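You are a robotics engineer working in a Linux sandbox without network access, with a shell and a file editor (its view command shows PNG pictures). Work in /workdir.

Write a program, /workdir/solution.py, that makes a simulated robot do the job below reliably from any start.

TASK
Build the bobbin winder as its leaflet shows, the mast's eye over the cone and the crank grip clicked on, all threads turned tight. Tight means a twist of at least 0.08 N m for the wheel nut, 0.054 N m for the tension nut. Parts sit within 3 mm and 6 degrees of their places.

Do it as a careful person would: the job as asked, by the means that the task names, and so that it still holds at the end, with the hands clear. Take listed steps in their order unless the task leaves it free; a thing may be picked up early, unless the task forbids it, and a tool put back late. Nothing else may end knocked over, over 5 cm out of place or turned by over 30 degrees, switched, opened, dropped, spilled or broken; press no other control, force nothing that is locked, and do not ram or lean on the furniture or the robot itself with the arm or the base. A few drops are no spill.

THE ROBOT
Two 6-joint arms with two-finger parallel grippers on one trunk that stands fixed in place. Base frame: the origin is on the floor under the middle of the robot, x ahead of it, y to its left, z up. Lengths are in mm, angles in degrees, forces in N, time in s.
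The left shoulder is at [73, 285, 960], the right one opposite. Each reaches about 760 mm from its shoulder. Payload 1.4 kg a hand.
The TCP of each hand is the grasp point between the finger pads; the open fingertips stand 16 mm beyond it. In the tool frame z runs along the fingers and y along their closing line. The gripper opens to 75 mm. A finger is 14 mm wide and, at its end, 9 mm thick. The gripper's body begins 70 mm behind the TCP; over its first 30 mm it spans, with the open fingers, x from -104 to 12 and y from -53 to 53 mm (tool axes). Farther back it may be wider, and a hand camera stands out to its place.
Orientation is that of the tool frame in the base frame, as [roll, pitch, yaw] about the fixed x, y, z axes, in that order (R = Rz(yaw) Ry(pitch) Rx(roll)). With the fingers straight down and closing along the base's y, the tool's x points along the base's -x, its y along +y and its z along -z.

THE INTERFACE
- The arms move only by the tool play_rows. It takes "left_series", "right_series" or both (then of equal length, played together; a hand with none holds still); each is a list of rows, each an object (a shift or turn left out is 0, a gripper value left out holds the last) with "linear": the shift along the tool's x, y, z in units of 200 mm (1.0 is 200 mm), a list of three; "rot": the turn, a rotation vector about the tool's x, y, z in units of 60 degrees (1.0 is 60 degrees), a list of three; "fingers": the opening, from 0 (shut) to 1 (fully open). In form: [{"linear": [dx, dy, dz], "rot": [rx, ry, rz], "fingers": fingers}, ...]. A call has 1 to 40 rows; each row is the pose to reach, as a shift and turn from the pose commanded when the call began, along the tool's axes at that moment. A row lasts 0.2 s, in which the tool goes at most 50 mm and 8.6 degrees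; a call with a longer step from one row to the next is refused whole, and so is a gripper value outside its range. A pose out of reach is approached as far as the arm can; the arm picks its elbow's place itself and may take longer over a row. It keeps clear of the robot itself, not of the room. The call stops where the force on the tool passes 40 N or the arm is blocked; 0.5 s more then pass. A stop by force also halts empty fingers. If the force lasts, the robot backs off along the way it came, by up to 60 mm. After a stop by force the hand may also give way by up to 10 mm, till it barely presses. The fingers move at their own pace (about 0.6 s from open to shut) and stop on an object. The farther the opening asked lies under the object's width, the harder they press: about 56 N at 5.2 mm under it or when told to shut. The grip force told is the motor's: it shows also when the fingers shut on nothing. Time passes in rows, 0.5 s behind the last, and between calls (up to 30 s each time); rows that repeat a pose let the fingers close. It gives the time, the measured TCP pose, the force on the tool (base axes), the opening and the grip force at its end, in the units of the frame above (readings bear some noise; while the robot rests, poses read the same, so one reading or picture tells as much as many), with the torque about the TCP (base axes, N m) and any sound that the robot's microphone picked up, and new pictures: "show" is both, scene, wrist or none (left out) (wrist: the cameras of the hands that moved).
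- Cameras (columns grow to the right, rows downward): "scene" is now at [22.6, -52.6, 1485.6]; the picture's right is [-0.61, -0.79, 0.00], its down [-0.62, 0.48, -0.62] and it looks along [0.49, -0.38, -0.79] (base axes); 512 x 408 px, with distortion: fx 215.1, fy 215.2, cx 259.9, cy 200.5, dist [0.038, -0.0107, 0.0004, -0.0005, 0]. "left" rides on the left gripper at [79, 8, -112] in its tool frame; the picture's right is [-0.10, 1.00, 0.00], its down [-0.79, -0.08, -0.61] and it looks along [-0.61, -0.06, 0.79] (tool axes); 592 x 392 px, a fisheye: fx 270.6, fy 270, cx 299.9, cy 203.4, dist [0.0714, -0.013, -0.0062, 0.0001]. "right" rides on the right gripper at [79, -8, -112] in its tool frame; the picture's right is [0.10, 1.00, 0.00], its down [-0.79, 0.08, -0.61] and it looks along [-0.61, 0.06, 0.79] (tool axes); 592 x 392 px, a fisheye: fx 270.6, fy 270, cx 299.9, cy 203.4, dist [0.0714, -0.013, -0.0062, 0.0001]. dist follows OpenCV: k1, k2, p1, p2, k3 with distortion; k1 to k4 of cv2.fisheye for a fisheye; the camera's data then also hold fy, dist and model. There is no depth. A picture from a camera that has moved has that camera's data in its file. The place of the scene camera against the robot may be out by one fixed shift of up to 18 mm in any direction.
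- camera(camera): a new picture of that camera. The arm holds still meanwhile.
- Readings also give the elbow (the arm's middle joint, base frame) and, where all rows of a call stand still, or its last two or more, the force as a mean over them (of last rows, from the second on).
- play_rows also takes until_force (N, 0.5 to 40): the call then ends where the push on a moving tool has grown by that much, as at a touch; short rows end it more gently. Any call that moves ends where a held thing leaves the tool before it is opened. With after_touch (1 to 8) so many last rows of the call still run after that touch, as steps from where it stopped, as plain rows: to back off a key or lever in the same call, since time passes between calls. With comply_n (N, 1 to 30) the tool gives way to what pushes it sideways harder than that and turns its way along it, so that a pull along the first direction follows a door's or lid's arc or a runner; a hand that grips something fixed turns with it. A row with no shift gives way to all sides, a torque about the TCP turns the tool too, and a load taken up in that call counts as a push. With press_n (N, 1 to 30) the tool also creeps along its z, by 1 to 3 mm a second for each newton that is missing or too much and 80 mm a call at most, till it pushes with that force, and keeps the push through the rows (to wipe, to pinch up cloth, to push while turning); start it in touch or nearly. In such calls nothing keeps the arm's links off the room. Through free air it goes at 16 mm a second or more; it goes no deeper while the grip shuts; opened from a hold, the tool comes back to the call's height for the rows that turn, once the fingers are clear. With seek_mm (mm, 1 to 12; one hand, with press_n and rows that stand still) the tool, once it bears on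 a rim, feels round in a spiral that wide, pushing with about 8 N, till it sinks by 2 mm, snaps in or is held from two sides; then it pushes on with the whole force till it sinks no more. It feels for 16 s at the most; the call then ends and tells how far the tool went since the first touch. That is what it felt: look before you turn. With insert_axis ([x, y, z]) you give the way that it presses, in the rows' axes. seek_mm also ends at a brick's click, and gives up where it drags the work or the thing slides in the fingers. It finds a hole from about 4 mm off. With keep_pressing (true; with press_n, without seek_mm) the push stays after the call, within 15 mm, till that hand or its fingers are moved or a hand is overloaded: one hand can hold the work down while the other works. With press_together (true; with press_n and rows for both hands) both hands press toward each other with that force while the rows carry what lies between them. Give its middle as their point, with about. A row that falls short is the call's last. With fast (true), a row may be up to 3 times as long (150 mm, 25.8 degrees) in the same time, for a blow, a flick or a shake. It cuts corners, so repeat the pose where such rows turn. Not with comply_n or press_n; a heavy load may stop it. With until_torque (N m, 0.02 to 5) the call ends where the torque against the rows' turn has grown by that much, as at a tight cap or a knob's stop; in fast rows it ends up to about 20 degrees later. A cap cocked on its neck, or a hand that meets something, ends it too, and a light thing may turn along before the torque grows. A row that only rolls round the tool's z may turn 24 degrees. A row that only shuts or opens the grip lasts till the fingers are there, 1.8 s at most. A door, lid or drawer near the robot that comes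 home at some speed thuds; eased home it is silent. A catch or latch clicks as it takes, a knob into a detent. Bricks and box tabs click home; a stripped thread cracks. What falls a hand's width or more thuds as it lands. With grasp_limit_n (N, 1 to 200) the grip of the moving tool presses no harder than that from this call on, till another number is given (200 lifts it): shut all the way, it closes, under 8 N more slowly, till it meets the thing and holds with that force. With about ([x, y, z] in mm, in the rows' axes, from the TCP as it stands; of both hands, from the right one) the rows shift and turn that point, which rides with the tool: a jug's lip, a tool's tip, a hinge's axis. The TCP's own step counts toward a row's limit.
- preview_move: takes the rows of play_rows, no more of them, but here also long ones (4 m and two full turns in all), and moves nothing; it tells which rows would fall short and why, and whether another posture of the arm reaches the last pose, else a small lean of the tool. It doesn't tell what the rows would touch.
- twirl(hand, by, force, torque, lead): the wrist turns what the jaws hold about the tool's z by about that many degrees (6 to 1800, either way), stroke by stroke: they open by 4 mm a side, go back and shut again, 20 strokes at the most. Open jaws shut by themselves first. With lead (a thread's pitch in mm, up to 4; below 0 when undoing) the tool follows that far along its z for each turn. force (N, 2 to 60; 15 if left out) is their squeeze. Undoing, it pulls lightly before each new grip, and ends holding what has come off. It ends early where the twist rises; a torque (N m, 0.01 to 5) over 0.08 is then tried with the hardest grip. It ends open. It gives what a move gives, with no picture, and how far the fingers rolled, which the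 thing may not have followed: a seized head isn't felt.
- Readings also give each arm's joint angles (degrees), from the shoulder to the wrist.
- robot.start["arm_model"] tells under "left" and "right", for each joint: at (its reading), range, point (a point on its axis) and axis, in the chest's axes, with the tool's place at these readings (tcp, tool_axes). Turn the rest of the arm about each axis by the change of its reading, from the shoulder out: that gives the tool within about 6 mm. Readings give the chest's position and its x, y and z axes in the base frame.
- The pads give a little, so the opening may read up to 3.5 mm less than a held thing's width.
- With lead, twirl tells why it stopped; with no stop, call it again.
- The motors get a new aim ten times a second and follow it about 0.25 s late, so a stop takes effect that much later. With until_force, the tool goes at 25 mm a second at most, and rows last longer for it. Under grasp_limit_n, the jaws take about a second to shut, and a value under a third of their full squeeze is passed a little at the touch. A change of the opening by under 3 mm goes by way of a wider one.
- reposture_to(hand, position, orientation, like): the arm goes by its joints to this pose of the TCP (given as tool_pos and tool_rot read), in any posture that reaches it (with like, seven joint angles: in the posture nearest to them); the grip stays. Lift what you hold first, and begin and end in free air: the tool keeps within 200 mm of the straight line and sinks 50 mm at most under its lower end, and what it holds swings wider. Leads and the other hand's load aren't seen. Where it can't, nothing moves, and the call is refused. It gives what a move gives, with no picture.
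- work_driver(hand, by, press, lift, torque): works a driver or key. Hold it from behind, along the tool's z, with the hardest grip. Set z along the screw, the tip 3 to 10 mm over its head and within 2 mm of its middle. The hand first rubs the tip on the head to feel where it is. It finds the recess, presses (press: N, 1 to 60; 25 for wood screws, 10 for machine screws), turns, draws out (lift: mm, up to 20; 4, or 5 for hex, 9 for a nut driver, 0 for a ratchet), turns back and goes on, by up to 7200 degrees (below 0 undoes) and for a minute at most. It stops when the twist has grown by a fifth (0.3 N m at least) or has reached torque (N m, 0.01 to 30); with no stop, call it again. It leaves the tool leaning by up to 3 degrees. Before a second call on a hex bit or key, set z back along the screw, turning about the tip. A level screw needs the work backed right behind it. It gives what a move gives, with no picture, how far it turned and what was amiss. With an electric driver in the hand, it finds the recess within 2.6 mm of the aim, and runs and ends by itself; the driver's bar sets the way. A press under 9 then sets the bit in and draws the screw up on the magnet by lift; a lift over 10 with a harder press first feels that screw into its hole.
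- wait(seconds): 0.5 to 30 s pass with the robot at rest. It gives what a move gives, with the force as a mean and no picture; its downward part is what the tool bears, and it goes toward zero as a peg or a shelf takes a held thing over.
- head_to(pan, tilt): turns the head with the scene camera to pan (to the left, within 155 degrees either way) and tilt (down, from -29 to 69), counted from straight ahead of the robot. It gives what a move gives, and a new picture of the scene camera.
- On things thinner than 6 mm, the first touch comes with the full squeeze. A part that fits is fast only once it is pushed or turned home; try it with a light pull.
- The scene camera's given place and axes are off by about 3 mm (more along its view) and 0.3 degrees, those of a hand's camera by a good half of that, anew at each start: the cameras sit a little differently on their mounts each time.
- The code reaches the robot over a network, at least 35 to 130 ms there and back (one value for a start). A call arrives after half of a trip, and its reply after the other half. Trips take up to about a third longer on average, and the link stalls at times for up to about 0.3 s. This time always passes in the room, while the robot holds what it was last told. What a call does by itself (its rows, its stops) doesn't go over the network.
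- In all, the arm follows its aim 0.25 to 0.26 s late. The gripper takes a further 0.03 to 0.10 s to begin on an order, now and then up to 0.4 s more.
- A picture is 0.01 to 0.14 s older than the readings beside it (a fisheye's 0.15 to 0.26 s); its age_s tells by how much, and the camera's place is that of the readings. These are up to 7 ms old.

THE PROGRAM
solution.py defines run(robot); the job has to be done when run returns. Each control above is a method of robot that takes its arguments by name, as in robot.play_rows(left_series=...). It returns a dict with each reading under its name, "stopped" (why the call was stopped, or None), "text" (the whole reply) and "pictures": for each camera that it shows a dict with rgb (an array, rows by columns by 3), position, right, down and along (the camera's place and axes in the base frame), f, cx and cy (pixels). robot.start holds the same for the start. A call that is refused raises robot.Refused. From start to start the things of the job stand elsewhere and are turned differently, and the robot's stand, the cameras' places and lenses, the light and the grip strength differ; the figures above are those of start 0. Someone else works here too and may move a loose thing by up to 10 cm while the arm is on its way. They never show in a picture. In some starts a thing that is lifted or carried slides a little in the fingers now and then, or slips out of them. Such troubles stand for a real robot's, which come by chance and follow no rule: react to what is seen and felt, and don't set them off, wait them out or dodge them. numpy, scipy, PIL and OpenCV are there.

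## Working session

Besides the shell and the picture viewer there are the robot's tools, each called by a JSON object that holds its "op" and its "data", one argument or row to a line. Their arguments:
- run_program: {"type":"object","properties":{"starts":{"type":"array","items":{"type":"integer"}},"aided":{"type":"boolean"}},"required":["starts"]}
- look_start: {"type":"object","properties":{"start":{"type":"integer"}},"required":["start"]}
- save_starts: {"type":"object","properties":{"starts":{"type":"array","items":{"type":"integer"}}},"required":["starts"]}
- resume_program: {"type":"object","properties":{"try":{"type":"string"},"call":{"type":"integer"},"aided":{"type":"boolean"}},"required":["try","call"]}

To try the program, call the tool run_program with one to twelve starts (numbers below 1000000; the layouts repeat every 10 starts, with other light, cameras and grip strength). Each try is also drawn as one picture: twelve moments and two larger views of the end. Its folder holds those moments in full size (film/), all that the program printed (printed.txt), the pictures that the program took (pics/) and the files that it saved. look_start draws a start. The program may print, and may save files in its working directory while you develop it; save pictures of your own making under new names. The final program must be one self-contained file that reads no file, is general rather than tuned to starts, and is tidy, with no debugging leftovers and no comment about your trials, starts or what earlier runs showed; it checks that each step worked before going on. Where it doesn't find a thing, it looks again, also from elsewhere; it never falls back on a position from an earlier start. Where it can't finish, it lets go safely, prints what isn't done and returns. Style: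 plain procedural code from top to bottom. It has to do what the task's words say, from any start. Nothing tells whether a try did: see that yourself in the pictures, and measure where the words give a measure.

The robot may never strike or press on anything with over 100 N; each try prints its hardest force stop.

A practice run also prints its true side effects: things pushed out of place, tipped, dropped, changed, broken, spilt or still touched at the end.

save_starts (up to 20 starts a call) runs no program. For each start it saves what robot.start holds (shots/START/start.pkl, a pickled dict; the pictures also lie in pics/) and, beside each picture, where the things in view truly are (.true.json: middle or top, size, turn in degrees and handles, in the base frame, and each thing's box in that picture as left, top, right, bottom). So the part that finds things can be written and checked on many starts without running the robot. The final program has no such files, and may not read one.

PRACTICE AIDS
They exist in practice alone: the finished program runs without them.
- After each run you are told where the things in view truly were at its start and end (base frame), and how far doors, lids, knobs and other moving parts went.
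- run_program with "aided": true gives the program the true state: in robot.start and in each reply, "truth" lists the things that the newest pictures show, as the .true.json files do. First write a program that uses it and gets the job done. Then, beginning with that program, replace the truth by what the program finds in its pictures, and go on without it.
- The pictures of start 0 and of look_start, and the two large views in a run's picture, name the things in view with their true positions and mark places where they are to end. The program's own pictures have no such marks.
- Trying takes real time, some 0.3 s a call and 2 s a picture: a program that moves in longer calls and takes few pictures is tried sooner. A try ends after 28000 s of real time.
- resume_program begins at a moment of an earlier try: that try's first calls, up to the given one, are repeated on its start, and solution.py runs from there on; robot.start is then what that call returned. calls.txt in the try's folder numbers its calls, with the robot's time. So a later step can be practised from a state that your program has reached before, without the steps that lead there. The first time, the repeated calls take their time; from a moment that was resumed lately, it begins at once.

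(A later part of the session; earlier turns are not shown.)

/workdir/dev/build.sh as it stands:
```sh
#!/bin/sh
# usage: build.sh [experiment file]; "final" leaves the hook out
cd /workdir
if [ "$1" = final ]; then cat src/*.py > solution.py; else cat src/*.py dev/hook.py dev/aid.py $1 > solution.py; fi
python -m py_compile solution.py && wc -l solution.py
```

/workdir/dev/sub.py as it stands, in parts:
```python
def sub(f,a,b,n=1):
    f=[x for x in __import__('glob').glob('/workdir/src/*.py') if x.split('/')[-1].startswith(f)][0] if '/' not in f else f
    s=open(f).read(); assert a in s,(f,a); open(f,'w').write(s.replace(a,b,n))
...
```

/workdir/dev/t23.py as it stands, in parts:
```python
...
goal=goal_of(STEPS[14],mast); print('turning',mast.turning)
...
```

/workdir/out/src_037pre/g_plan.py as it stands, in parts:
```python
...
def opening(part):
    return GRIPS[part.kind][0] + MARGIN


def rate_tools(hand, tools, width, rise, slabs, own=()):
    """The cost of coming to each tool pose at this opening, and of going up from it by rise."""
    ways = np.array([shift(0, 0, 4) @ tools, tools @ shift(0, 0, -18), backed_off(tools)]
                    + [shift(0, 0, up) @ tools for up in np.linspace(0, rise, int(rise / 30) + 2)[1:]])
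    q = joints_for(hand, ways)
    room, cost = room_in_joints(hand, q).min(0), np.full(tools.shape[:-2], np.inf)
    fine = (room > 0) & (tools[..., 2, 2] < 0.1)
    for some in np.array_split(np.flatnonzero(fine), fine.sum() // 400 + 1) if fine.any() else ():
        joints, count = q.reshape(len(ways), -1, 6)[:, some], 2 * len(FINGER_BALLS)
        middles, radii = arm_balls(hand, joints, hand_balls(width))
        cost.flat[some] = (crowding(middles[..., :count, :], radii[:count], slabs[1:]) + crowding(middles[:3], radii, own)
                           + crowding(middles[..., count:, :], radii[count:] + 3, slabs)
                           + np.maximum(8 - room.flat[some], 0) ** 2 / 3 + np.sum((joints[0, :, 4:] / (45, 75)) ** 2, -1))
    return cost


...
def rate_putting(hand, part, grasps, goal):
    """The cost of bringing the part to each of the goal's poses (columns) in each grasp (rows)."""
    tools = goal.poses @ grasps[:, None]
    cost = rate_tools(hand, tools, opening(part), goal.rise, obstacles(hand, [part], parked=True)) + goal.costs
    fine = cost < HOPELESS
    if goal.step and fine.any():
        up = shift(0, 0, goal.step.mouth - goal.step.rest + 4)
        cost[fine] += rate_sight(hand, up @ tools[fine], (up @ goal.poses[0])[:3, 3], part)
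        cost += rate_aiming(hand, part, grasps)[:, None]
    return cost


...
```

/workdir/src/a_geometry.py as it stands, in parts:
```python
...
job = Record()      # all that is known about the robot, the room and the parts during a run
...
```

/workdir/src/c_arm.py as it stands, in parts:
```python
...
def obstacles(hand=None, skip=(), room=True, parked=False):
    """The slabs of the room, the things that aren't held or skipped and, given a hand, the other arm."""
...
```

```bash
cd /workdir; cat dev/t23.py; cat src/c_arm.py
```

```text
exec(open('/workdir/dev/common.py').read())
run,L=load(sys.argv[1]); n=int(sys.argv[3]); st,truth=pickle.load(open(f'{run}/ckpt_{sys.argv[2]}.pkl','rb'))
f=[x for x in L if x[0]=='fit' and x[1]==n and x[2]=='mast'][-1]; v=get_view(run,L,n); arms=job.arms; vars(job).update(st)
for h in HANDS: job.arms[h].fault=arms[h].fault
for t in job.things: t.shape=SHAPES[t.kind]
mast=first('mast'); hand=v.hand; ih=inv(f[7]@inv(mount(hand)))@f[4]; G=inv(ih)
goal=goal_of(STEPS[14],mast); print('turning',mast.turning)
gs=grasps_of(mast,f[4]).reshape(-1,4,4); d=step_of(inv(G)@gs); g=gs[np.argmin(norm(d,axis=1))]; print('nearest',d[np.argmin(norm(d,axis=1))])
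for name,X in(('actual',G),('plan',g)):
    tools=goal.poses@X; print(name,rate_putting(hand,mast,X[None],goal),'aim',rate_aiming(hand,mast,X[None]))
    for k,T in enumerate(tools):
        ways=np.array([shift(0,0,4)@T,T@shift(0,0,-18),backed_off(T),shift(0,0,39)@T]); q=joints_for(hand,ways); print('  ',k,room_in_joints(hand,q).round(1),q[0].round(0))

# ------------------------------------------------------------------ the arms

# Joints, in degrees: azimuth, shoulder, elbow, wrist pitch, wrist yaw and roll.
JOINT_LOW = np.array([-120, -80, 28, -84, -83, -113.0])
JOINT_HIGH = np.array([120, 110, 160, 84, 83, 113.0])
UPPER_ARM, FOREARM, FOREARM_CRANK, WRIST = 264.0, 252.24, 13.76, 74.0
FLANGE_TO_TCP = shift(-44, 0, -166.3) @ turn("y", 180)
SAG = np.array([0, 0.25, -0.14, 0.3, 1.1, 0])       # degrees per 100 mm of the hand's lever

# An arm's faults: offsets of its six joints, the turn and shift of its camera, the lean of its foot.
USUAL_FAULT = np.array([0, -1.7, 1.5, -1.4, 0, 0, 0, 0, 0, 0, 0, 0, 0, -0.5])
FAULT_SPREAD = np.array([0.9, 1.2, 0.9, 1.5, 1.8, 2.2, 0.25, 0.25, 0.25, 1.6, 1.6, 2.2, 0.8, 1.0])
AS_READ = np.zeros(14)


def other(hand):
    return HANDS[hand == "left"]


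def shoulder(hand):
    return np.array([60.0, 300.0 if hand == "left" else -300.0, 960.0])


def root(hand, fault):
    fault = job.arms[hand].fault if fault is None else fault
    return shift(*shoulder(hand)) @ turn("x", fault[..., 12]) @ turn("y", fault[..., 13])


def links(hand, q, fault=None):
    """The frames of the six joints and, last, of the tool."""
    q = np.moveaxis(np.asarray(q, float), -1, 0)
    frames = [root(hand, fault) @ turn("z", q[0])]
    for offset, axis, angle in (((20, 0, 0), "y", q[1]), ((0, 0, UPPER_ARM), "y", q[2] - 90),
                                ((245, 0, 60), "y", q[3] - 90), ((0, 0, -WRIST), "x", q[4]), ((0, 0, 0), "z", q[5])):
        frames.append(frames[-1] @ shift(*offset) @ turn(axis, angle))
    return frames + [frames[-1] @ FLANGE_TO_TCP]


def tool_at(hand, q, fault=None):
    return links(hand, q, fault)[-1]


def joints_for(hand, T, fault=None):
    """The angles of the links that put the tool at T, or stretch toward it."""
    flange = inv(root(hand, fault)) @ T @ inv(FLANGE_TO_TCP)
    centre = flange[..., :3, 3]
    azimuth = heading(centre)
    M = turn("z", -azimuth) @ flange
    pitch = np.arctan2(M[..., 0, 2], M[..., 2, 2])
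    out = np.hypot(centre[..., 0], centre[..., 1]) + WRIST * np.sin(pitch) - 20
    high = centre[..., 2] + WRIST * np.cos(pitch)
    bend = np.arccos(np.clip((out ** 2 + high ** 2 - UPPER_ARM ** 2 - FOREARM ** 2) / (2 * UPPER_ARM * FOREARM), -1, 1))
    upper = np.degrees(np.arctan2(out, high) - np.arctan2(FOREARM * np.sin(bend), UPPER_ARM + FOREARM * np.cos(bend)))
    elbow = np.degrees(bend) + FOREARM_CRANK
    return np.stack([azimuth, upper, elbow, np.degrees(pitch) - upper - elbow + 180,
                     -np.degrees(np.arcsin(np.clip(M[..., 1, 2], -1, 1))), heading(M[..., 1, 1::-1])], -1)


def jacobian(hand, q, point):
    """How far a point of the tool moves for one degree of each joint (6 x 3)."""
    frames = links(hand, q)
    place = (frames[-1] @ np.r_[point, 1])[..., :3]
    return np.radians(np.stack([np.cross(F[..., :3, axis], place - F[..., :3, 3])
                                for F, axis in zip(frames, (2, 1, 1, 1, 0, 2))], -2))


def levers(hand, q):
    """The lever of the hand's weight about each joint, in units of 100 mm."""
    return -np.degrees(jacobian(hand, q, (-44, 0, -130))[..., 2]) / 100


def bend(hand, q, play=0.0, fault=None):
    """How far the links truly lie from the joint readings."""
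    fault = job.arms[hand].fault if fault is None else fault
    return fault[..., :6] + SAG * levers(hand, q) + np.r_[play, 0, 0, 0, 0, 0]


def tool(hand):
    """Where the tool truly is."""
    arm = job.arms[hand]
    return tool_at(hand, arm.q + bend(hand, arm.q, arm.play))


def room_in_joints(hand, q):
    """Degrees from these true joints to the nearest limit; negative where the pose is out of reach. A stretched elbow gains little."""
    q = q - job.arms[hand].fault[:6]
    return np.minimum((q - JOINT_LOW) * (1, 1, 0.4, 1, 1, 1), JOINT_HIGH - q).min(-1)


def within_reach(q):
    """The nearest joints inside their limits; the shoulder and the wrist make up for an elbow that can't stretch so far."""
    stretch = np.maximum(JOINT_LOW[2] + 0.5 - q[..., 2:3], 0)
    return np.clip(q + stretch * (0, -0.5, 1, -0.5, 0, 0), JOINT_LOW + 0.3, JOINT_HIGH - 0.3)


def pointing(yaw, tilt):
    """The tool's orientation with the fingers down, tilted forward toward the direction yaw."""
    return turn("z", yaw) @ turn("y", 180 - np.asarray(tilt))


# ------------------------------------------------------------------ keeping clear

# Balls that fill the hand: x, y, z and radius in the tool frame; a finger's y counts from its pad.
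FINGER_BALLS = np.array([(x, r, z, r) for z, r, xs in (
    (11.5, 4.5, (2.5, -2.5)), (5, 4.5, (2.5, -2.5)), (-1, 4.5, (2.5, -6, -14, -22, -30.5)), (-10, 4.5, (2.5, -8, -19, -30)),
    (-21, 7.5, (0.5, -15, -31, -46.5)), (-43, 11, (-2, -25, -48, -72)), (-58, 13, (-3, -31, -60, -88))) for x in xs])
FINGER_STEPS = [(-34, 3), (-52, -15), (-80, -35), (-97, -48)]      # x and z of the corners that stand out behind a fingertip
HAND_BALLS = np.array([(x, y, -86, 18) for x in (-89, -61, -33, -4) for y in (-38, -13, 13, 38)]
                      + [(-44, 0, -122, 48), (-44, 0, -166, 45), (25, 0, -130, 12), (55, 0, -126, 14), (87, 0, -120, 26)])


def part_balls(shape):
    balls = []
    for s in shape:
        z = np.linspace(s.z[0], s.z[-1], int((s.z[-1] - s.z[0]) / 8) + 2)
        r = np.interp(z, s.z, s.r) + s.half.max()
        for height, radius in zip(z, r):
            angles = np.radians(np.arange(0, 360, 30 if radius > 15 else 90 if radius > 6 else 360))
            ball = min(radius, 6)
            rim = (radius - ball) * np.column_stack([np.cos(angles), np.sin(angles), 0 * angles]) + height * UP
            balls.append(np.column_stack([apply(s.T, rim), np.full(len(rim), ball)]))
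    return np.vstack(balls)


def hand_balls(width, load=None):
    """The balls of a hand at this opening, with a load (shape, pose in the hand) if given."""
    finger = FINGER_BALLS + [0, width / 2, 0, 0]
    balls = [finger, finger * [1, -1, 1, 1], HAND_BALLS]
    return np.vstack(balls + ([part_balls(placed(*load))] if load else []))


def arm_balls(hand, q, in_hand):
    """Middles (pose, ball, 3) and radii of the balls that fill an arm at these true joints."""
    frames = links(hand, q)
    elbow, wrist = frames[2][..., None, :3, 3], frames[3][..., None, :3, 3]
    forearm = elbow + np.linspace(0, 1, 6)[:, None] * (wrist - elbow)
    motor = apply(frames[3], [(50, 0, -WRIST)])
    return (np.concatenate([apply(frames[-1], in_hand[:, :3]), forearm, motor], -2),
            np.r_[in_hand[:, 3], np.full(6, 55), 48])


def load_of(hand):
    part = job.arms[hand].holds
    return (part.shape, part.in_hand) if part else None


def slabs_of(solids):
    """Rounded slabs (inverse pose, half sides, corner radius, half height, padding) that fill these padded solids."""
    return [(inv(s.T @ shift(0, 0, (s.z[i] + s.z[i + 1]) / 2)), s.half, max(s.r[i:i + 2]), (s.z[i + 1] - s.z[i]) / 2, pad)
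            for s, pad in solids for i in range(len(s.z) - 1) if s.z[i + 1] - s.z[i] > 0.5]


def ball_slabs(middles, radii):
    return [(shift(*-middle), np.zeros(2), 0, 0, radius) for middle, radius in zip(middles, radii)]


def obstacles(hand=None, skip=(), room=True, parked=False):
    """The slabs of the room, the things that aren't held or skipped and, given a hand, the other arm."""
    solids = job.room + job.unknown if room else []
    for thing in job.things:
        if thing.T is not None and not any(thing is t for t in list(skip) + [arm.holds for arm in job.arms.values()]):
            solids += [(s, 0.0) for s in placed(thing.shape, thing.T)]
    slabs = slabs_of(solids)
    if hand:
        hand = other(hand)
        middles, radii = arm_balls(hand, joints_for(hand, parking(hand) if parked else tool(hand)), hand_balls(75, load_of(hand)))
        slabs += ball_slabs(middles, radii + np.where(radii > 15, 12, 3))
    return slabs


def clearance(middles, radii, slabs, enough=40.0):
    """For each pose and each slab, the least gap between the pose's balls and that slab, up to enough."""
    flat, count = middles.reshape(-1, 3), len(radii)
    gaps, radii = np.full((len(slabs), len(flat) // count), enough), np.resize(radii, len(flat))
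    low, high = (flat - radii[:, None]).min(0) - enough, (flat + radii[:, None]).max(0) + enough
    for least, (back, half, corner, tall, pad) in zip(gaps, slabs):
        centre = -back[:3, 3] @ back[:3, :3]
        extent = abs(back[:3, :3].T) @ np.r_[half + corner, tall] + pad
        if np.any(centre - extent > high) or np.any(centre + extent < low):
            continue
        near = np.flatnonzero(abs(flat[:, 2] - centre[2]) < extent[2] + radii + enough)
        local = abs(apply(back, flat[near]))
        side = local[:, :2] - half
        out = np.hypot(*np.maximum(side, 0).T) + np.minimum(np.maximum(*side.T), 0) - corner
        over = local[:, 2] - tall
        gap = np.hypot(np.maximum(out, 0), np.maximum(over, 0)) + np.minimum(np.maximum(out, over), 0)
        np.minimum.at(least, near // count, gap - pad - radii[near])
    return gaps.T.reshape(middles.shape[:-2] + (len(slabs),))


def gaps_at(hand, tools, width, slabs, load=None):
    """The arm's gaps to the slabs at each of these tool poses; -99 where it can't reach."""
    q = joints_for(hand, tools)
    reached = room_in_joints(hand, q) > 0
    gaps = np.full(reached.shape + (len(slabs),), -99.0)
    if reached.any():
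        gaps[reached] = clearance(*arm_balls(hand, q[reached], hand_balls(width, load)), slabs)
    return gaps


def find_path(hand, goal, width):
    """True joints from here to goal, through as few free points as it takes, or None."""
    start, slabs = joints_for(hand, tool(hand)), obstacles(hand)
    balls = hand_balls(max(width, job.arms[hand].width), load_of(hand))
    ends, radii = arm_balls(hand, np.array([start, goal]), balls)
    end_gaps = clearance(ends, radii, slabs)

    def free(a, b, margin):
        middles, _ = arm_balls(hand, np.linspace(a, b, int(abs(b - a).max() / 1.5) + 2), balls)
        away = norm(middles[:, None, 0] - ends[:, 0], axis=-1)[..., None]
        return np.all(clearance(middles, radii, slabs) > np.minimum((end_gaps + margin / 180 * away).min(1) - 2, margin))

    if free(start, goal, 22):
        return [start, goal]
    for count, margin, raised in ((1, 22, False), (2, 22, True), (2, 22, False), (2, 12, True), (2, 12, False), (3, 8, False)):
        share = np.sort(job.rng.uniform(0, 1, (150, count, 1)), 1)
        scatter = job.rng.uniform(0.3, 1.6, (150, 1, 1)) * job.rng.normal([0, -12, 3, 0, 0, 0], [7, 10, 12, 14, 7, 12], (150, count, 6))
        ways = start + share * (goal - start) + scatter
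        if raised:
            ways = joints_for(hand, pose(place=job.rng.normal([-15, 0, 90], [35, 35, 40], (150, 2, 3))) @ tool_at(hand, [start, goal]))
        ways = np.clip(ways, JOINT_LOW + 5, JOINT_HIGH - 5)
        ways = ways[clearance(*arm_balls(hand, ways, balls), slabs).min((1, 2)) > margin]
        paths = sorted(([start, *way, goal] for way in ways), key=lambda p: norm(np.diff(p, axis=0), axis=1).sum())
        for path in paths[:40]:
            if all(free(a, b, margin) for a, b in zip(path, path[1:])):
                return path
    return None


# ------------------------------------------------------------------ moving

FRICTION = np.array([0.23, 0.36, 0.28, 0.22, 0.22, 0.2])       # degrees by which a link trails its aim
DROOP = np.array([0, 0, -0.1, 0, 0, 0])
STIFFNESS = np.array([1.4, 1.4, 1.4, 0.175, 0.175, 0.175])      # N m per degree
BACKLASH = 0.11


class Trouble(Exception):
    """A step did not go as planned."""


class OutOfSight(Trouble):
    """No hand's camera can be brought over a place."""


def reading(reply, hand):
    return pose(Rotation.from_euler("xyz", reply[hand + "_tool_rot"], degrees=True).as_matrix(), reply[hand + "_tool_pos"])


def note_aim(hand, T):
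    """Notes that the robot's commanded pose has become T."""
    arm = job.arms[hand]
    arm.aim, arm.goal, arm.led, arm.way = T, tool(hand), arm.q, np.zeros(6)


def note_readings(reply):
    for hand, arm in job.arms.items():
        q = joints_for(hand, reading(reply, hand), AS_READ)
        if arm.q is not None:
            arm.play = np.clip(arm.play - (q - arm.q)[0], -BACKLASH, BACKLASH)
        arm.q, arm.width = q, reply[hand + "_grip_width"]
        if arm.aim is None or reply.get("stopped"):
            note_aim(hand, reading(reply, hand))
    job.heard += [line for line in reply["text"].splitlines() if line.startswith("heard")]
    job.reply = reply
    return reply


def call(control, **arguments):
    try:
        return note_readings(getattr(job.robot, control)(**arguments))
    except job.robot.Refused as refusal:
        raise Trouble(f"{control} was refused: {refusal}") from refusal


def take_over(hand):
    """Commands the pose that the arm has reached. Rows count from the commanded pose, and a stop leaves that only roughly known."""
    reply = job.reply
    try:
        call("reposture_to", hand=hand, position=reply[hand + "_tool_pos"], orientation=reply[hand + "_tool_rot"],
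             like=reply[hand + "_joint angles"])
    except Trouble:
        return
    note_aim(hand, reading(reply, hand))


def play(hand, aims, width=None, **options):
    """Plays one row for each set of joint aims; steps that are too long for a row are split."""
    arm, poses = job.arms[hand], []
    for T in tool_at(hand, within_reach(np.array(aims)), AS_READ):
        last = poses[-1] if poses else arm.aim
        step = step_of(inv(last) @ T)
        count = int(max(norm(step[:3]) / 8, norm(step[3:]) / 46)) + 1
        poses += [last @ motion(step * (i + 1) / count) for i in range(count)]
    for first in range(0, len(poses), 40):
        steps = step_of(inv(arm.aim) @ np.array(poses[first:first + 40]))
        rows = [{"linear": (s[3:] / 200).tolist(), "rot": (s[:3] / 60).tolist()} for s in steps]
        if width is not None:
            for row in rows:
                row["fingers"] = float(np.clip(width / 75, 0, 1))
        arm.aim = poses[first:first + 40][-1]
        reply = call("play_rows", **{hand + "_series": rows}, **options)
        if "out of reach" in reply["text"] and not reply["stopped"]:
            note_aim(hand, reading(reply, hand))
            take_over(hand)
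            reply = {**reply, "stopped": "a pose was out of reach"}
        if reply["stopped"]:
            break
    return reply


def yielding(hand, q, point, forces):
    """The degrees by which the joints give way to a force on a point of the tool."""
    return np.sum(np.degrees(jacobian(hand, q, point)) * forces[..., None, :], -1) / 1000 / STIFFNESS


def force_through(hand, true, width=None, **options):
    """Aims at these joints in turn, ahead of their friction, whatever the tool meets; it presses about 0.5 N per mm."""
    arm, aims = job.arms[hand], []
    carried = yielding(hand, true, arm.holds.in_hand[:3, 3], WEIGHTS.get(arm.holds.kind, 0.05) * UP) if arm.holds else 0 * true
    for q, extra in zip(true - bend(hand, true - bend(hand, true)), carried):
        arm.way, arm.led = np.clip(arm.way + (q - arm.led) / 0.06, -1, 1), q
        aims.append(q + extra + DROOP + FRICTION * arm.way)
    arm.goal = tool_at(hand, true[-1])
    return play(hand, [*aims, aims[-1]], width, **options)


def follow(hand, true, width=None):
    """Leads the links through these angles in free air."""
    arm = job.arms[hand]
    reply = force_through(hand, true, width)
    if reply["stopped"]:
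        raise Trouble(f"the {hand} arm was stopped: {reply['stopped']}")
    if norm((tool(hand) - arm.goal)[:3, 3]) > 22:
        take_over(hand)
        raise Trouble(f"something holds the {hand} arm back")


def line(hand, start, end, step):
    """Joints along the straight way between two tool poses, about step mm apart."""
    turning, moving = step_of(inv(start) @ end)[:3], end[:3, 3] - start[:3, 3]
    count = int(max(norm(moving) / step, norm(turning) / (0.25 * step + 1))) + 1
    share = np.arange(1, count + 1)[:, None] / count
    true = joints_for(hand, pose(place=share * moving) @ start @ motion(share * np.r_[turning, 0, 0, 0]))
    if not np.all(room_in_joints(hand, true) > -2.5):
        raise Trouble(f"the {hand} arm can't reach that far")
    return true


def slide(hand, T, step=12.0, width=None):
    follow(hand, line(hand, tool(hand), T, step), width)


def way_down(hand, T, rise):
    """Joints that come straight down to T from rise mm above it, after each has taken up its friction."""
    true = joints_for(hand, shift(0, 0, np.linspace(rise, 0, int(rise / 1.5) + 2)) @ T)
    swerve = np.maximum(0.4 - abs(true[2] - true[0]), 0) * np.sign(true[-1] - true[0] + 0.01)
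    true[:2] -= [swerve, swerve / 2]
    return np.vstack([line(hand, tool(hand), shift(0, 0, rise - 1) @ T, 8), true[:1], true])


def arrive(hand, T, within=1.3):
    aim = T
    for _ in range(3):
        follow(hand, way_down(hand, aim, 6))
        miss = (T - tool(hand))[:3, 3]
        if norm(miss) < within:
            return
        aim = shift(*np.clip(0.8 * miss, -1.5, 1.5)) @ aim


def press(hand, T, step=2.5):
    return force_through(hand, line(hand, job.arms[hand].goal, T, step))


def loaded(hand, tools, point, forces):
    """Joints to aim at, so that a point of the tool pushes with these forces when the tool is at these poses."""
    q = joints_for(hand, tools)
    return q + yielding(hand, q, point, forces)


def push_down(hand, point, newtons):
    return force_through(hand, loaded(hand, tool(hand), point, -newtons * np.minimum(np.linspace(0.15, 1.3, 9), 1)[:, None] * UP))


def land(hand, T, point, newtons):
    """Comes down on the pose T, in which this point of the tool should touch something, and presses straight down."""
    near = way_down(hand, shift(0, 0, 1.5) @ T, 4)
    force_through(hand, np.vstack([near, near[[-1, -1]], loaded(hand, T, point, -newtons * np.array([0.3, 0.6, 1, 1, 1])[:, None] * UP)]))


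def relax(hand):
    """Stops pressing."""
    arm = job.arms[hand]
    arm.goal, arm.led, arm.way = tool(hand), arm.q, np.zeros(6)
    play(hand, [arm.q + DROOP] * 2)


def go(hand, T, width=None):
    """Takes the tool to T on a free way."""
    take_over(hand)
    goal = joints_for(hand, T)
    path = find_path(hand, goal, width or 0) if room_in_joints(hand, goal) > -1.5 else None
    if path is None:
        raise Trouble(f"no free way for the {hand} arm")
    rows = []
    for a, b in zip(path, path[1:]):
        tools = tool_at(hand, np.linspace(a, b, 9))
        steps = step_of(inv(tools[:-1]) @ tools[1:])
        count = int(max(norm(steps[:, :3], axis=1).sum() / 5.5, norm(steps[:, 3:], axis=1).sum() / 26)) + 2
        share = np.arange(1, count + 1) / count
        rows.append(a + (share - 0.09 * np.sin(2 * np.pi * share))[:, None] * (b - a))
    follow(hand, np.vstack(rows), width)


def grip(hand, width, force=200.0):
    """Sets the opening; the arm holds still."""
    rows = [{"fingers": float(np.clip(width / 75, 0, 1))}] * 2
    return call("play_rows", **{hand + "_series": rows}, grasp_limit_n=float(force))


def has_hold(hand):
    return job.arms[hand].width > 0.7


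def parking(hand):
    return shift(*shoulder(hand) + [170, 0, 50]) @ pointing(0, 12)


def is_parked(hand):
    return norm(tool(hand)[:3, 3] - parking(hand)[:3, 3]) < 25


def park(hand):
    if not is_parked(hand):
        go(hand, parking(hand))


def travel(hand, T, width=None):
    """Takes the tool to T, once the other hand is out of the way."""
    park(other(hand))
    go(hand, T, width)
```

```bash
cd /workdir; cat dev/aid.py dev/hook.py; grep -E "STEP|PRINT|END|DRAG|detour| pick |seated" runs/037_start176/log.txt | tail -50
```

```text
NAMES={'washer':'thrust washer','wheel':'drive wheel','wheel nut':'wheel nut','crank grip':'crank grip','spindle':'winder spindle','tyre':'rubber tyre','bobbin':'plastic bobbin','disc':'tension disc0','disc2':'tension disc1','spring':'tension spring','tension nut':'tension nut','rod':'cone rod','seat':'cone seat','cone':'winding cone'}
def true_base():
    b=job.robot.truth.get('winder base'); return b and shift(*b['centre'][:2],TABLE)@turn('z',b['yaw'])
def true_of(part,origin=None):
    if true_base() is None or where(part) is None: return None
    n=NAMES.get(part.kind,'thread mast').rstrip('0'); off=true_base()@inv(job.base.T); p=apply(off,where(part)[:3,3])
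    ts=[t for t in job.robot.newest if t['name']==n]
    if not ts: return None
    t=min(ts,key=lambda t:norm(np.array(t['centre'])-p)); c=apply(inv(true_base()),t['centre'])
    c=c-[0,0,t['size'][2]/2] if part.kind!='mast' else c-(inv(job.base.T)@where(part))[:3,:3]@[-29,-20.5,79]
    return np.r_[c-(0 if origin is None else origin),t['tilt']].round(1)
def inb(T): return (inv(job.base.T)@T)[:3,3]
def tl(T): return int(round((180-lean(T))*np.sign(-T[2,0])))
def wrapf(name,after=None,before=None):
    f=globals()[name]
    def g(*a,**k):
        if before: before(*a,**k)
        r=f(*a,**k)
        if after: after(r,*a,**k)
        return r
    globals()[name]=g
def caller(n=3): return _sys._getframe(n).f_code.co_name
def _m(r,w,touching=False):
    part=w.part
    log('  touch' if touching else '  near',r.round(1),'true',true_of(part,inb(mouth_of(w.step))),'slip',step_of(inv(part.grasped)@part.in_hand)[3:].round(1),'sc',job.hs,job.bs,*(['SLID',part.slid] if part.slid else []))
wrapf('measure',_m)
wrapf('sight_held',lambda r,*a,**k:setattr(job,'hs',round(r.score,2)))
wrapf('sight_base',lambda r,*a,**k:setattr(job,'bs',round(r.score,2)))
wrapf('pick',lambda r,hand,part,G,lift=True:log(' picked w',job.arms[hand].width,'sc',getattr(job,'hs',0),'slip',step_of(inv(part.grasped)@part.in_hand).round(1),'err',true_of(part,inb(where(part))),*(['SLID',part.slid] if part.slid else [])),lambda hand,part,G,lift=True:log(' pick',part.kind,hand,'tilt',tl(part.T@G),'at',G[:3,3].round(0)))
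def _ft(r,view,thing,search=0.):
    if caller(3)=='approach' or caller(4)=='inspect': log('  see',thing.kind,'pick' if caller(3)=='approach' else 'insp',r.score,r.colour,(r.T-thing.T)[:3,3].round(1))
wrapf('fit_thing',_ft)
wrapf('find',lambda r,views,th,*a:log(' find',th.kind,r,len(views),true_of(th,inb(th.T)) if r else ''))
wrapf('inspect_mast',lambda r,m,h:log(' inspect mast',r,true_of(m,inb(m.T))))
wrapf('find_again',None,lambda th:log(' FIND AGAIN',th.kind))
wrapf('lay_down',lambda r,hand,part,T:log(' laid',part.kind,T[:3,3].round(0),'err',true_of(part,inb(T))))
wrapf('is_seated',lambda r,part,step,views:log(' seated',r,len(views),'seen',None if part.T is None else (inb(part.T)-inb(mouth_of(step))-[0,0,step.rest-step.mouth]).round(1),'true',true_of(part,inb(mouth_of(step))+[0,0,step.rest-step.mouth])))
wrapf('lower_cone',lambda r,w:log('  cone lowered',r))
wrapf('sight_rod',lambda r,v:log('   rod top',(inb(first('rod').T@shift(0,0,85))-[*HOLE,91]).round(1),'true',true_of(first('rod'),np.array([*HOLE,6]))))
_call0=call
def call(control,**k):
    try: return _call0(control,**k)
    except Trouble as t: log('  REFUSED',t); raise
def _tk0(hand): job.tk=(job.arms[hand].q,job.robot.last['clock'])
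def _tk1(r,hand):
    d=job.arms[hand].q-job.tk[0]
    if abs(d).max()>0.35: log('  takeover moved',d.round(1),job.robot.last['clock']-job.tk[1])
wrapf('take_over',_tk1,_tk0)
wrapf('plan_work',lambda w,*a:log(' work yaw',w.yaw,'stroke',w.stroke,'tilt',tl(tool_over(w,UP))))
wrapf('sight_crank',lambda r,v,a:log('   crank',r,heading(first('wheel').seat[:3,0])))
wrapf('eye_is_over_cone',lambda r,m:log(' eye',r,heading(m.seat[:3,0])))
wrapf('has_entered',lambda r,w:log('  in?',r,foot_of(w).round(1)))
wrapf('rub',lambda r,w,m,rad,*a:log('  rub',np.round(m[:2],1),rad,foot_of(w).round(1)))
wrapf('lower',lambda r,w:log('  lowered',r))
wrapf('catches',lambda r,w,m:log('  catches',r))
wrapf('withdraw',None,lambda w:log('  withdraw'))
wrapf('bear_down',lambda r,w,n:log('  push',n,foot_of(w).round(1)))
def _o(r,w,place,to,*a,**k):
    if to>0: log('  stroke',round(turned_by(w)),'M',r[w.hand+'_moment'][2],'w',job.arms[w.hand].width,'z',foot_of(w)[2],'STOP' if r['stopped'] else '')
wrapf('swing',_o)
def _c(r,control,**k):
    s=[l for l in sounds() if l.strip() and 'picture' not in l]
    if r.get('stopped') and 'until_torque' not in k or any(w in r['text'] for w in ('click','thud','crack','heard','sound')): log('  TEXT',r.get('stopped'),s)
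wrapf('call',_c)
def _sr(views):
    for h in HANDS: log(h,job.arms[h].fault.round(1),sum(s.hand==h and s.site is not None for s in job.sightings))
    if true_base() is not None: log('base off',step_of(inv(true_base())@job.base.T),'wall',job.wall)
wrapf('survey_room',_sr)
wrapf('find_parts',lambda r,v:checkpoint('survey'))
wrapf('fit_on',lambda r,part,step:log('RESULT',step.kind,r,'cpu',int(_time.process_time())),lambda part,step:log('STEP',step.kind,job.attempt))
wrapf('do_step',lambda r,step:checkpoint(step.kind))
_print=print
def print(*a): log('PRINT',*a); _print(*a)
_QUIET|={'<listcomp>'}
_fit2=fit
def _sv(r,view,part,touching=False): save('fit',view.n,part.kind,r.T,r.T,r.score,r.count,view.T,[])
wrapf('sight_held',_sv)
wrapf('drag',None,lambda part,p:log(' DRAG',part.kind,p.hand,round(p.cost),p.way.round(0),'lean',round(180-lean(p.tool)),'from',part.T[:3,3].round(0),'spot',apply(inv(part.T),p.spot).round(0)))
wrapf('plan_detour',lambda p,part,goal:log(' detour',part.kind,round(min(p.cost,999))))
wrapf('rate_turning',lambda c,*a:log(' turning',c.round(0)))
def _tm():
    t=[t for t in job.robot.newest if t['name']=='thread mast']; b=job.robot.truth.get('winder base')
    return (wrap(t[0]['yaw']-b['yaw']),t[0]['tilt']) if t and b else None
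def _s0(w): job.ih=w.part.in_hand; job.ev=dict(in_hand=w.part.in_hand,held=inv(w.offset)@tool(w.hand),hand=w.hand,base=job.base.T,things=[(t.kind,t.T) for t in job.things if t is not w.part])
def _s1(r,w):
    a,b=job.fa[-2:]; T=job.ev['held']@w.part.in_hand; save('side',a.view.n,job.ev,T,a.score,a.view.T)
    log('   side foot',a.score,a.count,'arm',b.score,b.count,'base',job.bs,'corr',w.correction.round(1),'yaw',round(yaw_on_base(T)),round(lean(T)),'true',_tm())
wrapf('fit_along',lambda r,*a:setattr(job,'fa',getattr(job,'fa',[])[-1:]+[r]))
wrapf('sight_from_side',_s1,_s0)
wrapf('watch',lambda r,w:log('  watch',r,round(norm((tool(other(w.hand))@mount(other(w.hand))-w.mouth)[:3,3]))))

# ---- dev only
import pickle as _pk, time as _time, sys as _sys, traceback as _tb, os as _os
np.set_printoptions(precision=2,suppress=True,linewidth=200)
class _Proxy:
    def __init__(s,robot): s.r=robot; s.start=robot.start; s.Refused=robot.Refused; s.n=0; s.f=open('calls.pkl','wb'); s.truth={}; s.note('start',{},robot.start); s.last=robot.start
    def note(s,name,k,r):
        if r.get('truth'): s.newest=r['truth']
        for t in r.get('truth',[]):
            key=t['name']
            if key=='tension disc':
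                ds=[k_ for k_ in s.truth if k_.startswith(key)]; near=[k_ for k_ in ds if norm(np.subtract(s.truth[k_]['centre'],t['centre']))<5]
                key=near[0] if near else key+str(len(ds))
            s.truth[key]=t
        rr=dict(r); rr['pictures']={c:{a:b for a,b in p.items() if a!='rgb'} for c,p in r.get('pictures',{}).items()}
        _pk.dump(('call',s.n,name,k,rr),s.f); s.f.flush(); s.last=r if 'clock' in r else s.last
    def __getattr__(s,name):
        def f(**k):
            s.n+=1; r=getattr(s.r,name)(**k); s.note(name,k,r); return r
        return f
def log(*a):
    t=' '.join(str(round(float(x),2)) if isinstance(x,(float,np.floating)) else str(x) for x in a)
    with open('log.txt','a') as f: f.write(f'[{job.robot.n} {job.robot.last["clock"]:.0f}] {t}\n')
def save(*a): _pk.dump(a,job.robot.f); job.robot.f.flush()
_view_of=view_of
def view_of(picture,hand=None):
    v=_view_of(picture,hand); v.n=job.robot.n; save('view',v.n,{k:x for k,x in vars(v).items() if k not in('rgb','open','slopes','maps','tints')},{h:(a.fault,a.mount) for h,a in job.arms.items()}); return v
_fit=fit
def fit(view,shape,T,spread,search=0.,cover=(),guesses=(np.eye(4),)):
    f=_fit(view,shape,T,spread,search,cover,guesses); name=[k for k,x in SHAPES.items() if x is shape]; f.name=name
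    if _sys._getframe(1).f_code.co_name not in _QUIET: save('fit',view.n,name[0] if name else shape,T,f.T,f.score,f.count,view.T,list(cover))
    return f
_QUIET=set()
def checkpoint(tag):
    log('CHECKPOINT',tag); st={k:v for k,v in vars(job).items() if k not in('robot','fa')}
    _pk.dump((st,job.robot.truth),open(f'ckpt_{job.robot.n}.pkl','wb'))
def restore(robot,path):
    st,truth=_pk.load(open(path,'rb')); vars(job).clear(); vars(job).update(st); job.robot=robot; robot.truth=truth; robot.n=int(path.split('_')[-1][:-4]); robot.newest=[]
    for t in job.things:
        if t.kind in SHAPES and not getattr(t,'own_shape',False): t.shape=SHAPES[t.kind]
_run=globals().get('run')
def run(robot):
    p=_Proxy(robot); job.robot=p; t0=_time.process_time()
    try: (globals().get('main') or _run)(p)
    except Exception: log(_tb.format_exc()); print(_tb.format_exc()[-400:])
    log('END cpu',_time.process_time()-t0)
def sounds(): return [l for l in job.robot.last['text'].split(chr(10)) if not l.startswith(('left','right','chest','head','clock'))]
def resume(robot,run,n):
    restore(robot,_glob.glob(f'/workdir/runs/{run}_*/ckpt_{n}.pkl')[0]); r=robot.wait(seconds=0.5); was={h:a.q for h,a in job.arms.items()}; note_readings(r)
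    for h in HANDS:
        if abs(was[h]-job.arms[h].q).max()>0.3: log('resume differs',h,job.arms[h].q-was[h]); take_over(h)
import glob as _glob
[438 930]  pick tension nut left tilt 10 at [-0.  2. 19.]
[441 933]   see tension nut pick 0.72 0.72 [0.3 0.6 0.8]
[444 939]   see tension nut pick 0.31 0.62 [ 0.  -0.1 -0. ]
[522 1154]  seated True 1 seen [-0.1 -0.   0.3] true [0.2 0.1 0.  0. ]
[522 1154] STEP rod 0
[525 1160]  pick rod left tilt 26 at [ 3.  2. 52.]
[528 1163]   see rod pick 0.73 0.61 [0.9 0.3 0.1]
[532 1172]   see rod pick 0.28 0.57 [-0.4  0.3 -0. ]
[554 1210]  seated True 2 seen [-0.2 -0.2 -0.3] true [-0.3 -1.2 -0.5  0. ]
[554 1210] STEP seat 0
[566 1225]  detour mast 999
[566 1225]  DRAG seat right 1 [-80.   0.   0.] lean 55 from [703. -34. 740.] spot [ 0.  0. 28.]
[578 1259]  pick seat left tilt 46 at [-2.  6. 26.]
[581 1262]   see seat pick 0.78 0.81 [-0.2  0.  -2. ]
[584 1268]   see seat pick 0.34 0.72 [ 1.6 -0.2 -0.6]
[621 1352]  seated True 1 seen [-0.2  0.2 -0. ] true [-0.3 -1.2  0.   0. ]
[621 1352] STEP cone 0
[626 1363]  pick cone right tilt 60 at [-6.  4. 76.]
[629 1368]   see cone pick 0.76 0.77 [-2.1  2.1  2.9]
[631 1372]   see cone pick 0.53 0.81 [2.2 0.5 1.6]
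[660 1411]  seated True 1 seen [ 1.6 -1.   0.2] true [ 3.4 -3.   0.5  0. ]
[660 1411] STEP mast 0
[669 1432]  DRAG mast right 29 [-75.  27.   0.] lean 55 from [ 642. -187.  746.] spot [-55. -39. 155.]
[685 1465]  detour mast 45
[685 1465]  pick mast right tilt 41 at [ 2. -6. 74.]
[688 1483]   see mast pick 0.6 0.87 [1.5 2.  2.1]
[692 1492]   see mast pick 0.62 0.84 [ 0.3  0.7 -0.6]
[717 1540]  pick mast left tilt -32 at [ 4. -7. 62.]
[720 1549]   see mast pick 0.69 0.93 [-1.4  1.1  1.5]
[723 1555]   see mast pick 0.77 0.92 [-0.3 -0.2 -1. ]
[728 1563] PRINT Trying the mast again: the mast can't be brought to its place in this grasp
[731 1569] STEP mast 1
[731 1569] PRINT Trying the mast again: the mast can't be brought to its place in this grasp
[742 1594] STEP mast 2
[751 1609]  pick mast left tilt -32 at [ 4. -7. 62.]
[754 1628]   see mast pick 0.71 0.92 [-0.8  0.4  1.2]
[757 1634]   see mast pick 0.53 0.93 [-0.7 -0.6  1.1]
[762 1642] PRINT Trying the mast again: the mast can't be brought to its place in this grasp
[765 1650] STEP mast 3
[765 1650] PRINT Trying the mast again: the mast can't be brought to its place in this grasp
[776 1672] STEP mast 4
[785 1689]  detour mast 28
[785 1689]  pick mast right tilt -1 at [ 5. -8. 77.]
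[790 1726]   see mast pick 0.72 0.9 [ 0.9 -2.9  0.4]
[792 1730]   see mast pick 0.73 0.82 [-0.5  0.5  0.6]
[814 1768]  pick mast right tilt -22 at [ 4. -7. 82.]
[817 1775]   see mast pick 0.66 0.89 [-0.1  1.   1.4]
[820 1781]   see mast pick 0.73 0.89 [-0.3  0.6  1.7]
[852 1848]  seated True 2 seen [ 0.2  0.1 -0. ] true [0.4 0.1 0.2 2. ]
[854 1854] END cpu 262.69
```

```bash
cd /workdir; cp -r src out/src_038pre; cat dev/sub.py; python - <<'E'
exec(open('dev/sub.py').read())
sub('g','''def rate_tools(hand, tools, width, rise, slabs, own=()):
    """The cost of coming to each tool pose at this opening, and of going up from it by rise."""''','''def rate_tools(hand, tools, width, rise, slabs, own=(), spare=0.0):
    """The cost of coming to each tool pose at this opening, and of going up from it by rise, with spare degrees left in every joint."""''')
sub('g','fine = (room > 0) & (tools[..., 2, 2] < 0.1)','fine = (room > spare) & (tools[..., 2, 2] < 0.1)')
sub('g','''    cost = rate_tools(hand, tools, opening(part), goal.rise, obstacles(hand, [part], parked=True)) + goal.costs''','''    spare = -1.4 if job.arms[hand].holds is part else 0.0
    cost = rate_tools(hand, tools, opening(part), goal.rise, obstacles(hand, [part], parked=True), spare=spare) + goal.costs''')
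E
dev/build.sh; sed -i 's/^goal=goal_of/job.arms[hand].holds=mast; goal=goal_of/' dev/t23.py; python dev/t23.py 037_start176 660 728; grep -B3 -A60 "STEP rod 0" runs/037_start179/log.txt | head -150
```

```text
def sub(f,a,b,n=1):
    f=[x for x in __import__('glob').glob('/workdir/src/*.py') if x.split('/')[-1].startswith(f)][0] if '/' not in f else f
    s=open(f).read(); assert a in s,(f,a); open(f,'w').write(s.replace(a,b,n))
def between(f,a,b,new):
    f=[x for x in __import__('glob').glob('/workdir/src/*.py') if x.split('/')[-1].startswith(f)][0] if '/' not in f else f
    s=open(f).read(); i=s.index(a); j=s.index(b,i+1) if b else len(s); open(f,'w').write(s[:i]+new+s[j:])
2857 solution.py
[552 1124]  seated True 1 seen [-0.1 -0.   0.2] true [-0.5 -0.5 -0.   0. ]
[552 1124] RESULT tension nut True cpu 126
[552 1124] CHECKPOINT tension nut
[552 1124] STEP rod 0
[564 1140]  inspect mast True [ 1.6  0.  -2.  90. ]
[564 1140]  detour mast 999
[564 1140]  pick rod left tilt 48 at [ 5.  3. 67.]
[567 1149]   see rod pick 0.65 0.55 [ 0.2 -0.4 -0.4]
[569 1153]   see rod pick 0.59 0.66 [ 1.3  0.5 -0.1]
[574 1161]  picked w 3.8 sc 0.56 slip [-0.2 -0.3 -0.   0.8 -0.2 -0.6] err [1.2 1.3 1.1 8. ]
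[574 1161]  work yaw 0.0 stroke 0.0 tilt 40
[577 1164]   near [-1.3 -0.2 14.8] true [-2.6 -0.7 12.5  0. ] slip [-1.1 -1.1  1.6] sc 0.55 0.83
[579 1167]   near [1.7 0.6 3. ] true [-1.9 -1.4  3.5  0. ] slip [ 0.4 -0.6 -0.3] sc 0.53 0.64
[580 1171]   in? False [ 2.  -0.6 -1.6]
[581 1171]   touch [ 0.8  0.4 -1.8] true [-3.3 -1.4 -0.5  0. ] slip [ 0.6 -0.3 -1. ] sc 0.59 0.63
[582 1180]   rub [-0.6 -0.2] 2.0 [-0.1 -1.3 -0.7]
[582 1180]   in? False [-0.1 -1.3 -0.7]
[583 1188]   rub [-0.5  0.5] 2.7 [ 0.1 -1.2 -0.1]
[583 1188]   in? False [ 0.1 -1.2 -0.1]
[583 1188]   withdraw
[588 1193]   near [ 2.2 -1.3 13.2] true [-4.  -3.5 12.5  1. ] slip [ 0.5 -0.7 -0.3] sc 0.55 0.8
[590 1199]   in? False [ 0.2  0.8 -0.7]
[591 1199]   touch [-1.7  1.9  0.1] true [-6.8 -0.7 -0.5  0. ] slip [ 0.4 -0.4 -0.2] sc 0.55 0.62
[592 1208]   rub [-0.2 -0.6] 2.2 [-2.   0.6  0.4]
[592 1208]   in? False [-2.   0.6  0.4]
[593 1217]   rub [ 1. -1.] 2.9 [0.4 1.  0.8]
[593 1217]   in? False [0.4 1.  0.8]
[593 1217]   withdraw
[598 1222]   near [ 0.5 -1.1 15.8] true [-4.7 -2.8 15.5  0. ] slip [ 0.5 -0.7 -0.3] sc 0.49 0.8
[600 1228]   in? False [-0.  -0.4 -0.4]
[601 1228]   touch [-1.8 -0.4  0.3] true [-6.1 -2.8 -0.5  0. ] slip [ 0.3 -0.8 -0.1] sc 0.57 0.65
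[602 1236]   rub [ 0.1 -0.5] 2.4 [-0.4 -1.8  0.6]
[602 1236]   in? False [-0.4 -1.8  0.6]
[603 1245]   rub [0.4 0.6] 3.1 [ 0.9 -0.8  0.9]
[603 1245]   in? False [ 0.9 -0.8  0.9]
[603 1245]   withdraw
[608 1250]   near [ 0.3 -1.  15.8] true [-4.7 -2.8 13.5  1. ] slip [-1.3 -1.5  1.7] sc 0.49 0.85
[610 1256]   in? False [-0.5 -0.8  1.6]
[611 1256]   touch [-0.9  0.5  0.2] true [-6.1 -1.4 -0.5  0. ] slip [ 0.4 -0.6 -0.2] sc 0.52 0.59
[612 1265]   rub [ 0.3 -0.7] 2.6 [0.3 0.5 0.2]
[612 1265]   in? False [0.3 0.5 0.2]
[613 1274]   rub [ 0.1 -1. ] 3.3 [-0.7 -0.3  0.8]
[613 1274]   in? False [-0.7 -0.3  0.8]
[613 1274]   withdraw
[618 1278]   near [ 0.2 -2.  14.7] true [-1.9 -2.8 12.5  1. ] slip [-1.2 -1.6  1.6] sc 0.53 0.79
[620 1284]   in? False [ 0.4 -0.6  1. ]
[621 1284]   touch [0.8 1.7 0.1] true [-3.3  0.1 -0.5  0. ] slip [ 0.2 -0.9 -0.1] sc 0.6 0.55
[622 1293]   rub [ 0.1 -1. ] 2.8 [-0.6 -1.6  0.3]
[622 1293]   in? False [-0.6 -1.6  0.3]
[623 1302]   rub [ 0.5 -0. ] 3.5 [ 1.  -1.8  0.3]
[623 1302]   in? False [ 1.  -1.8  0.3]
[623 1302]   withdraw
[628 1307]   near [ 1.5 -2.2 14.2] true [-3.3 -4.2 11.5  1. ] slip [-1.1 -1.3  1.7] sc 0.58 0.78
[630 1313]   in? False [-0.7 -1.5  1.3]
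[631 1313]   touch [-0.6 -0.3  0.3] true [-6.1 -2.8 -0.5  0. ] slip [ 0.4 -0.7  0. ] sc 0.55 0.63
[632 1322]   rub [ 0.3 -0.9] 3.0 [ 0.3 -2.2  0.7]
[632 1322]   in? False [ 0.3 -2.2  0.7]
[633 1330]   rub [0.1 0.4] 3.7 [ 1.2 -1.6  0.8]
[633 1330]   in? False [ 1.2 -1.6  0.8]
[633 1330]   withdraw
[638 1335]   near [ 0.2 -1.2 13.4] true [-3.3 -1.4 11.5  1. ] slip [-0.8 -1.4  1.5] sc 0.53 0.78
[640 1341]   in? False [ 0.8 -1.5  0.5]
[641 1341]   touch [ 0.6 -0.6 -0.2] true [-3.3 -2.8 -0.5  0. ] slip [ 0.4 -0.5 -0.2] sc 0.52 0.58
[642 1351]   rub [ 0.2 -0.8] 3.2 [ 0.4 -3.1  0.7]Traceback (most recent call last):
  File "/workdir/dev/t23.py", line 7, in <module>
    job.arms[hand].holds=mast; goal=goal_of(STEPS[14],mast); print('turning',mast.turning)
                                    ~~~~~~~^^^^^^^^^^^^^^^^
  File "/workdir/src/g_plan.py", line 189, in goal_of
    goal.costs = part.turning = rate_turning(part, goal) if part.turning is None else part.turning
                                ~~~~~~~~~~~~^^^^^^^^^^^^
  File "/workdir/src/g_plan.py", line 171, in rate_turning
    moves = np.array([[plan.cost + 20 for plan in rate_carrying(mast, T, goal)] for T in goal.poses])
                                                  ~~~~~~~~~~~~~^^^^^^^^^^^^^^^
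  File "/workdir/src/g_plan.py", line 155, in rate_carrying
    grasps, taking = rate_taking(hand, part, T, to_mount=goal.step and part.kind == "mast")
                     ~~~~~~~~~~~^^^^^^^^^^^^^^^^^^^^^^^^^^^^^^^^^^^^^^^^^^^^^^^^^^^^^^^^^^^
  File "/workdir/src/g_plan.py", line 106, in rate_taking
    hand, tools[fine], opening(part), LIFT, obstacles(hand, [part, *skip], parked=True), slabs_of([(s, 0) for s in placed(part.shape, T)]))
                                            ~~~~~~~~~^^^^^^^^^^^^^^^^^^^^^^^^^^^^^^^^^^
  File "/workdir/src/c_arm.py", line 167, in obstacles
    middles, radii = arm_balls(hand, joints_for(hand, parking(hand) if parked else tool(hand)), hand_balls(75, load_of(hand)))
                                                                                                               ~~~~~~~^^^^^^
  File "/workdir/src/c_arm.py", line 145, in load_of
    return (part.shape, part.in_hand) if part else None
                        ^^^^^^^^^^^^
AttributeError: 'types.SimpleNamespace' object has no attribute 'in_hand'
```

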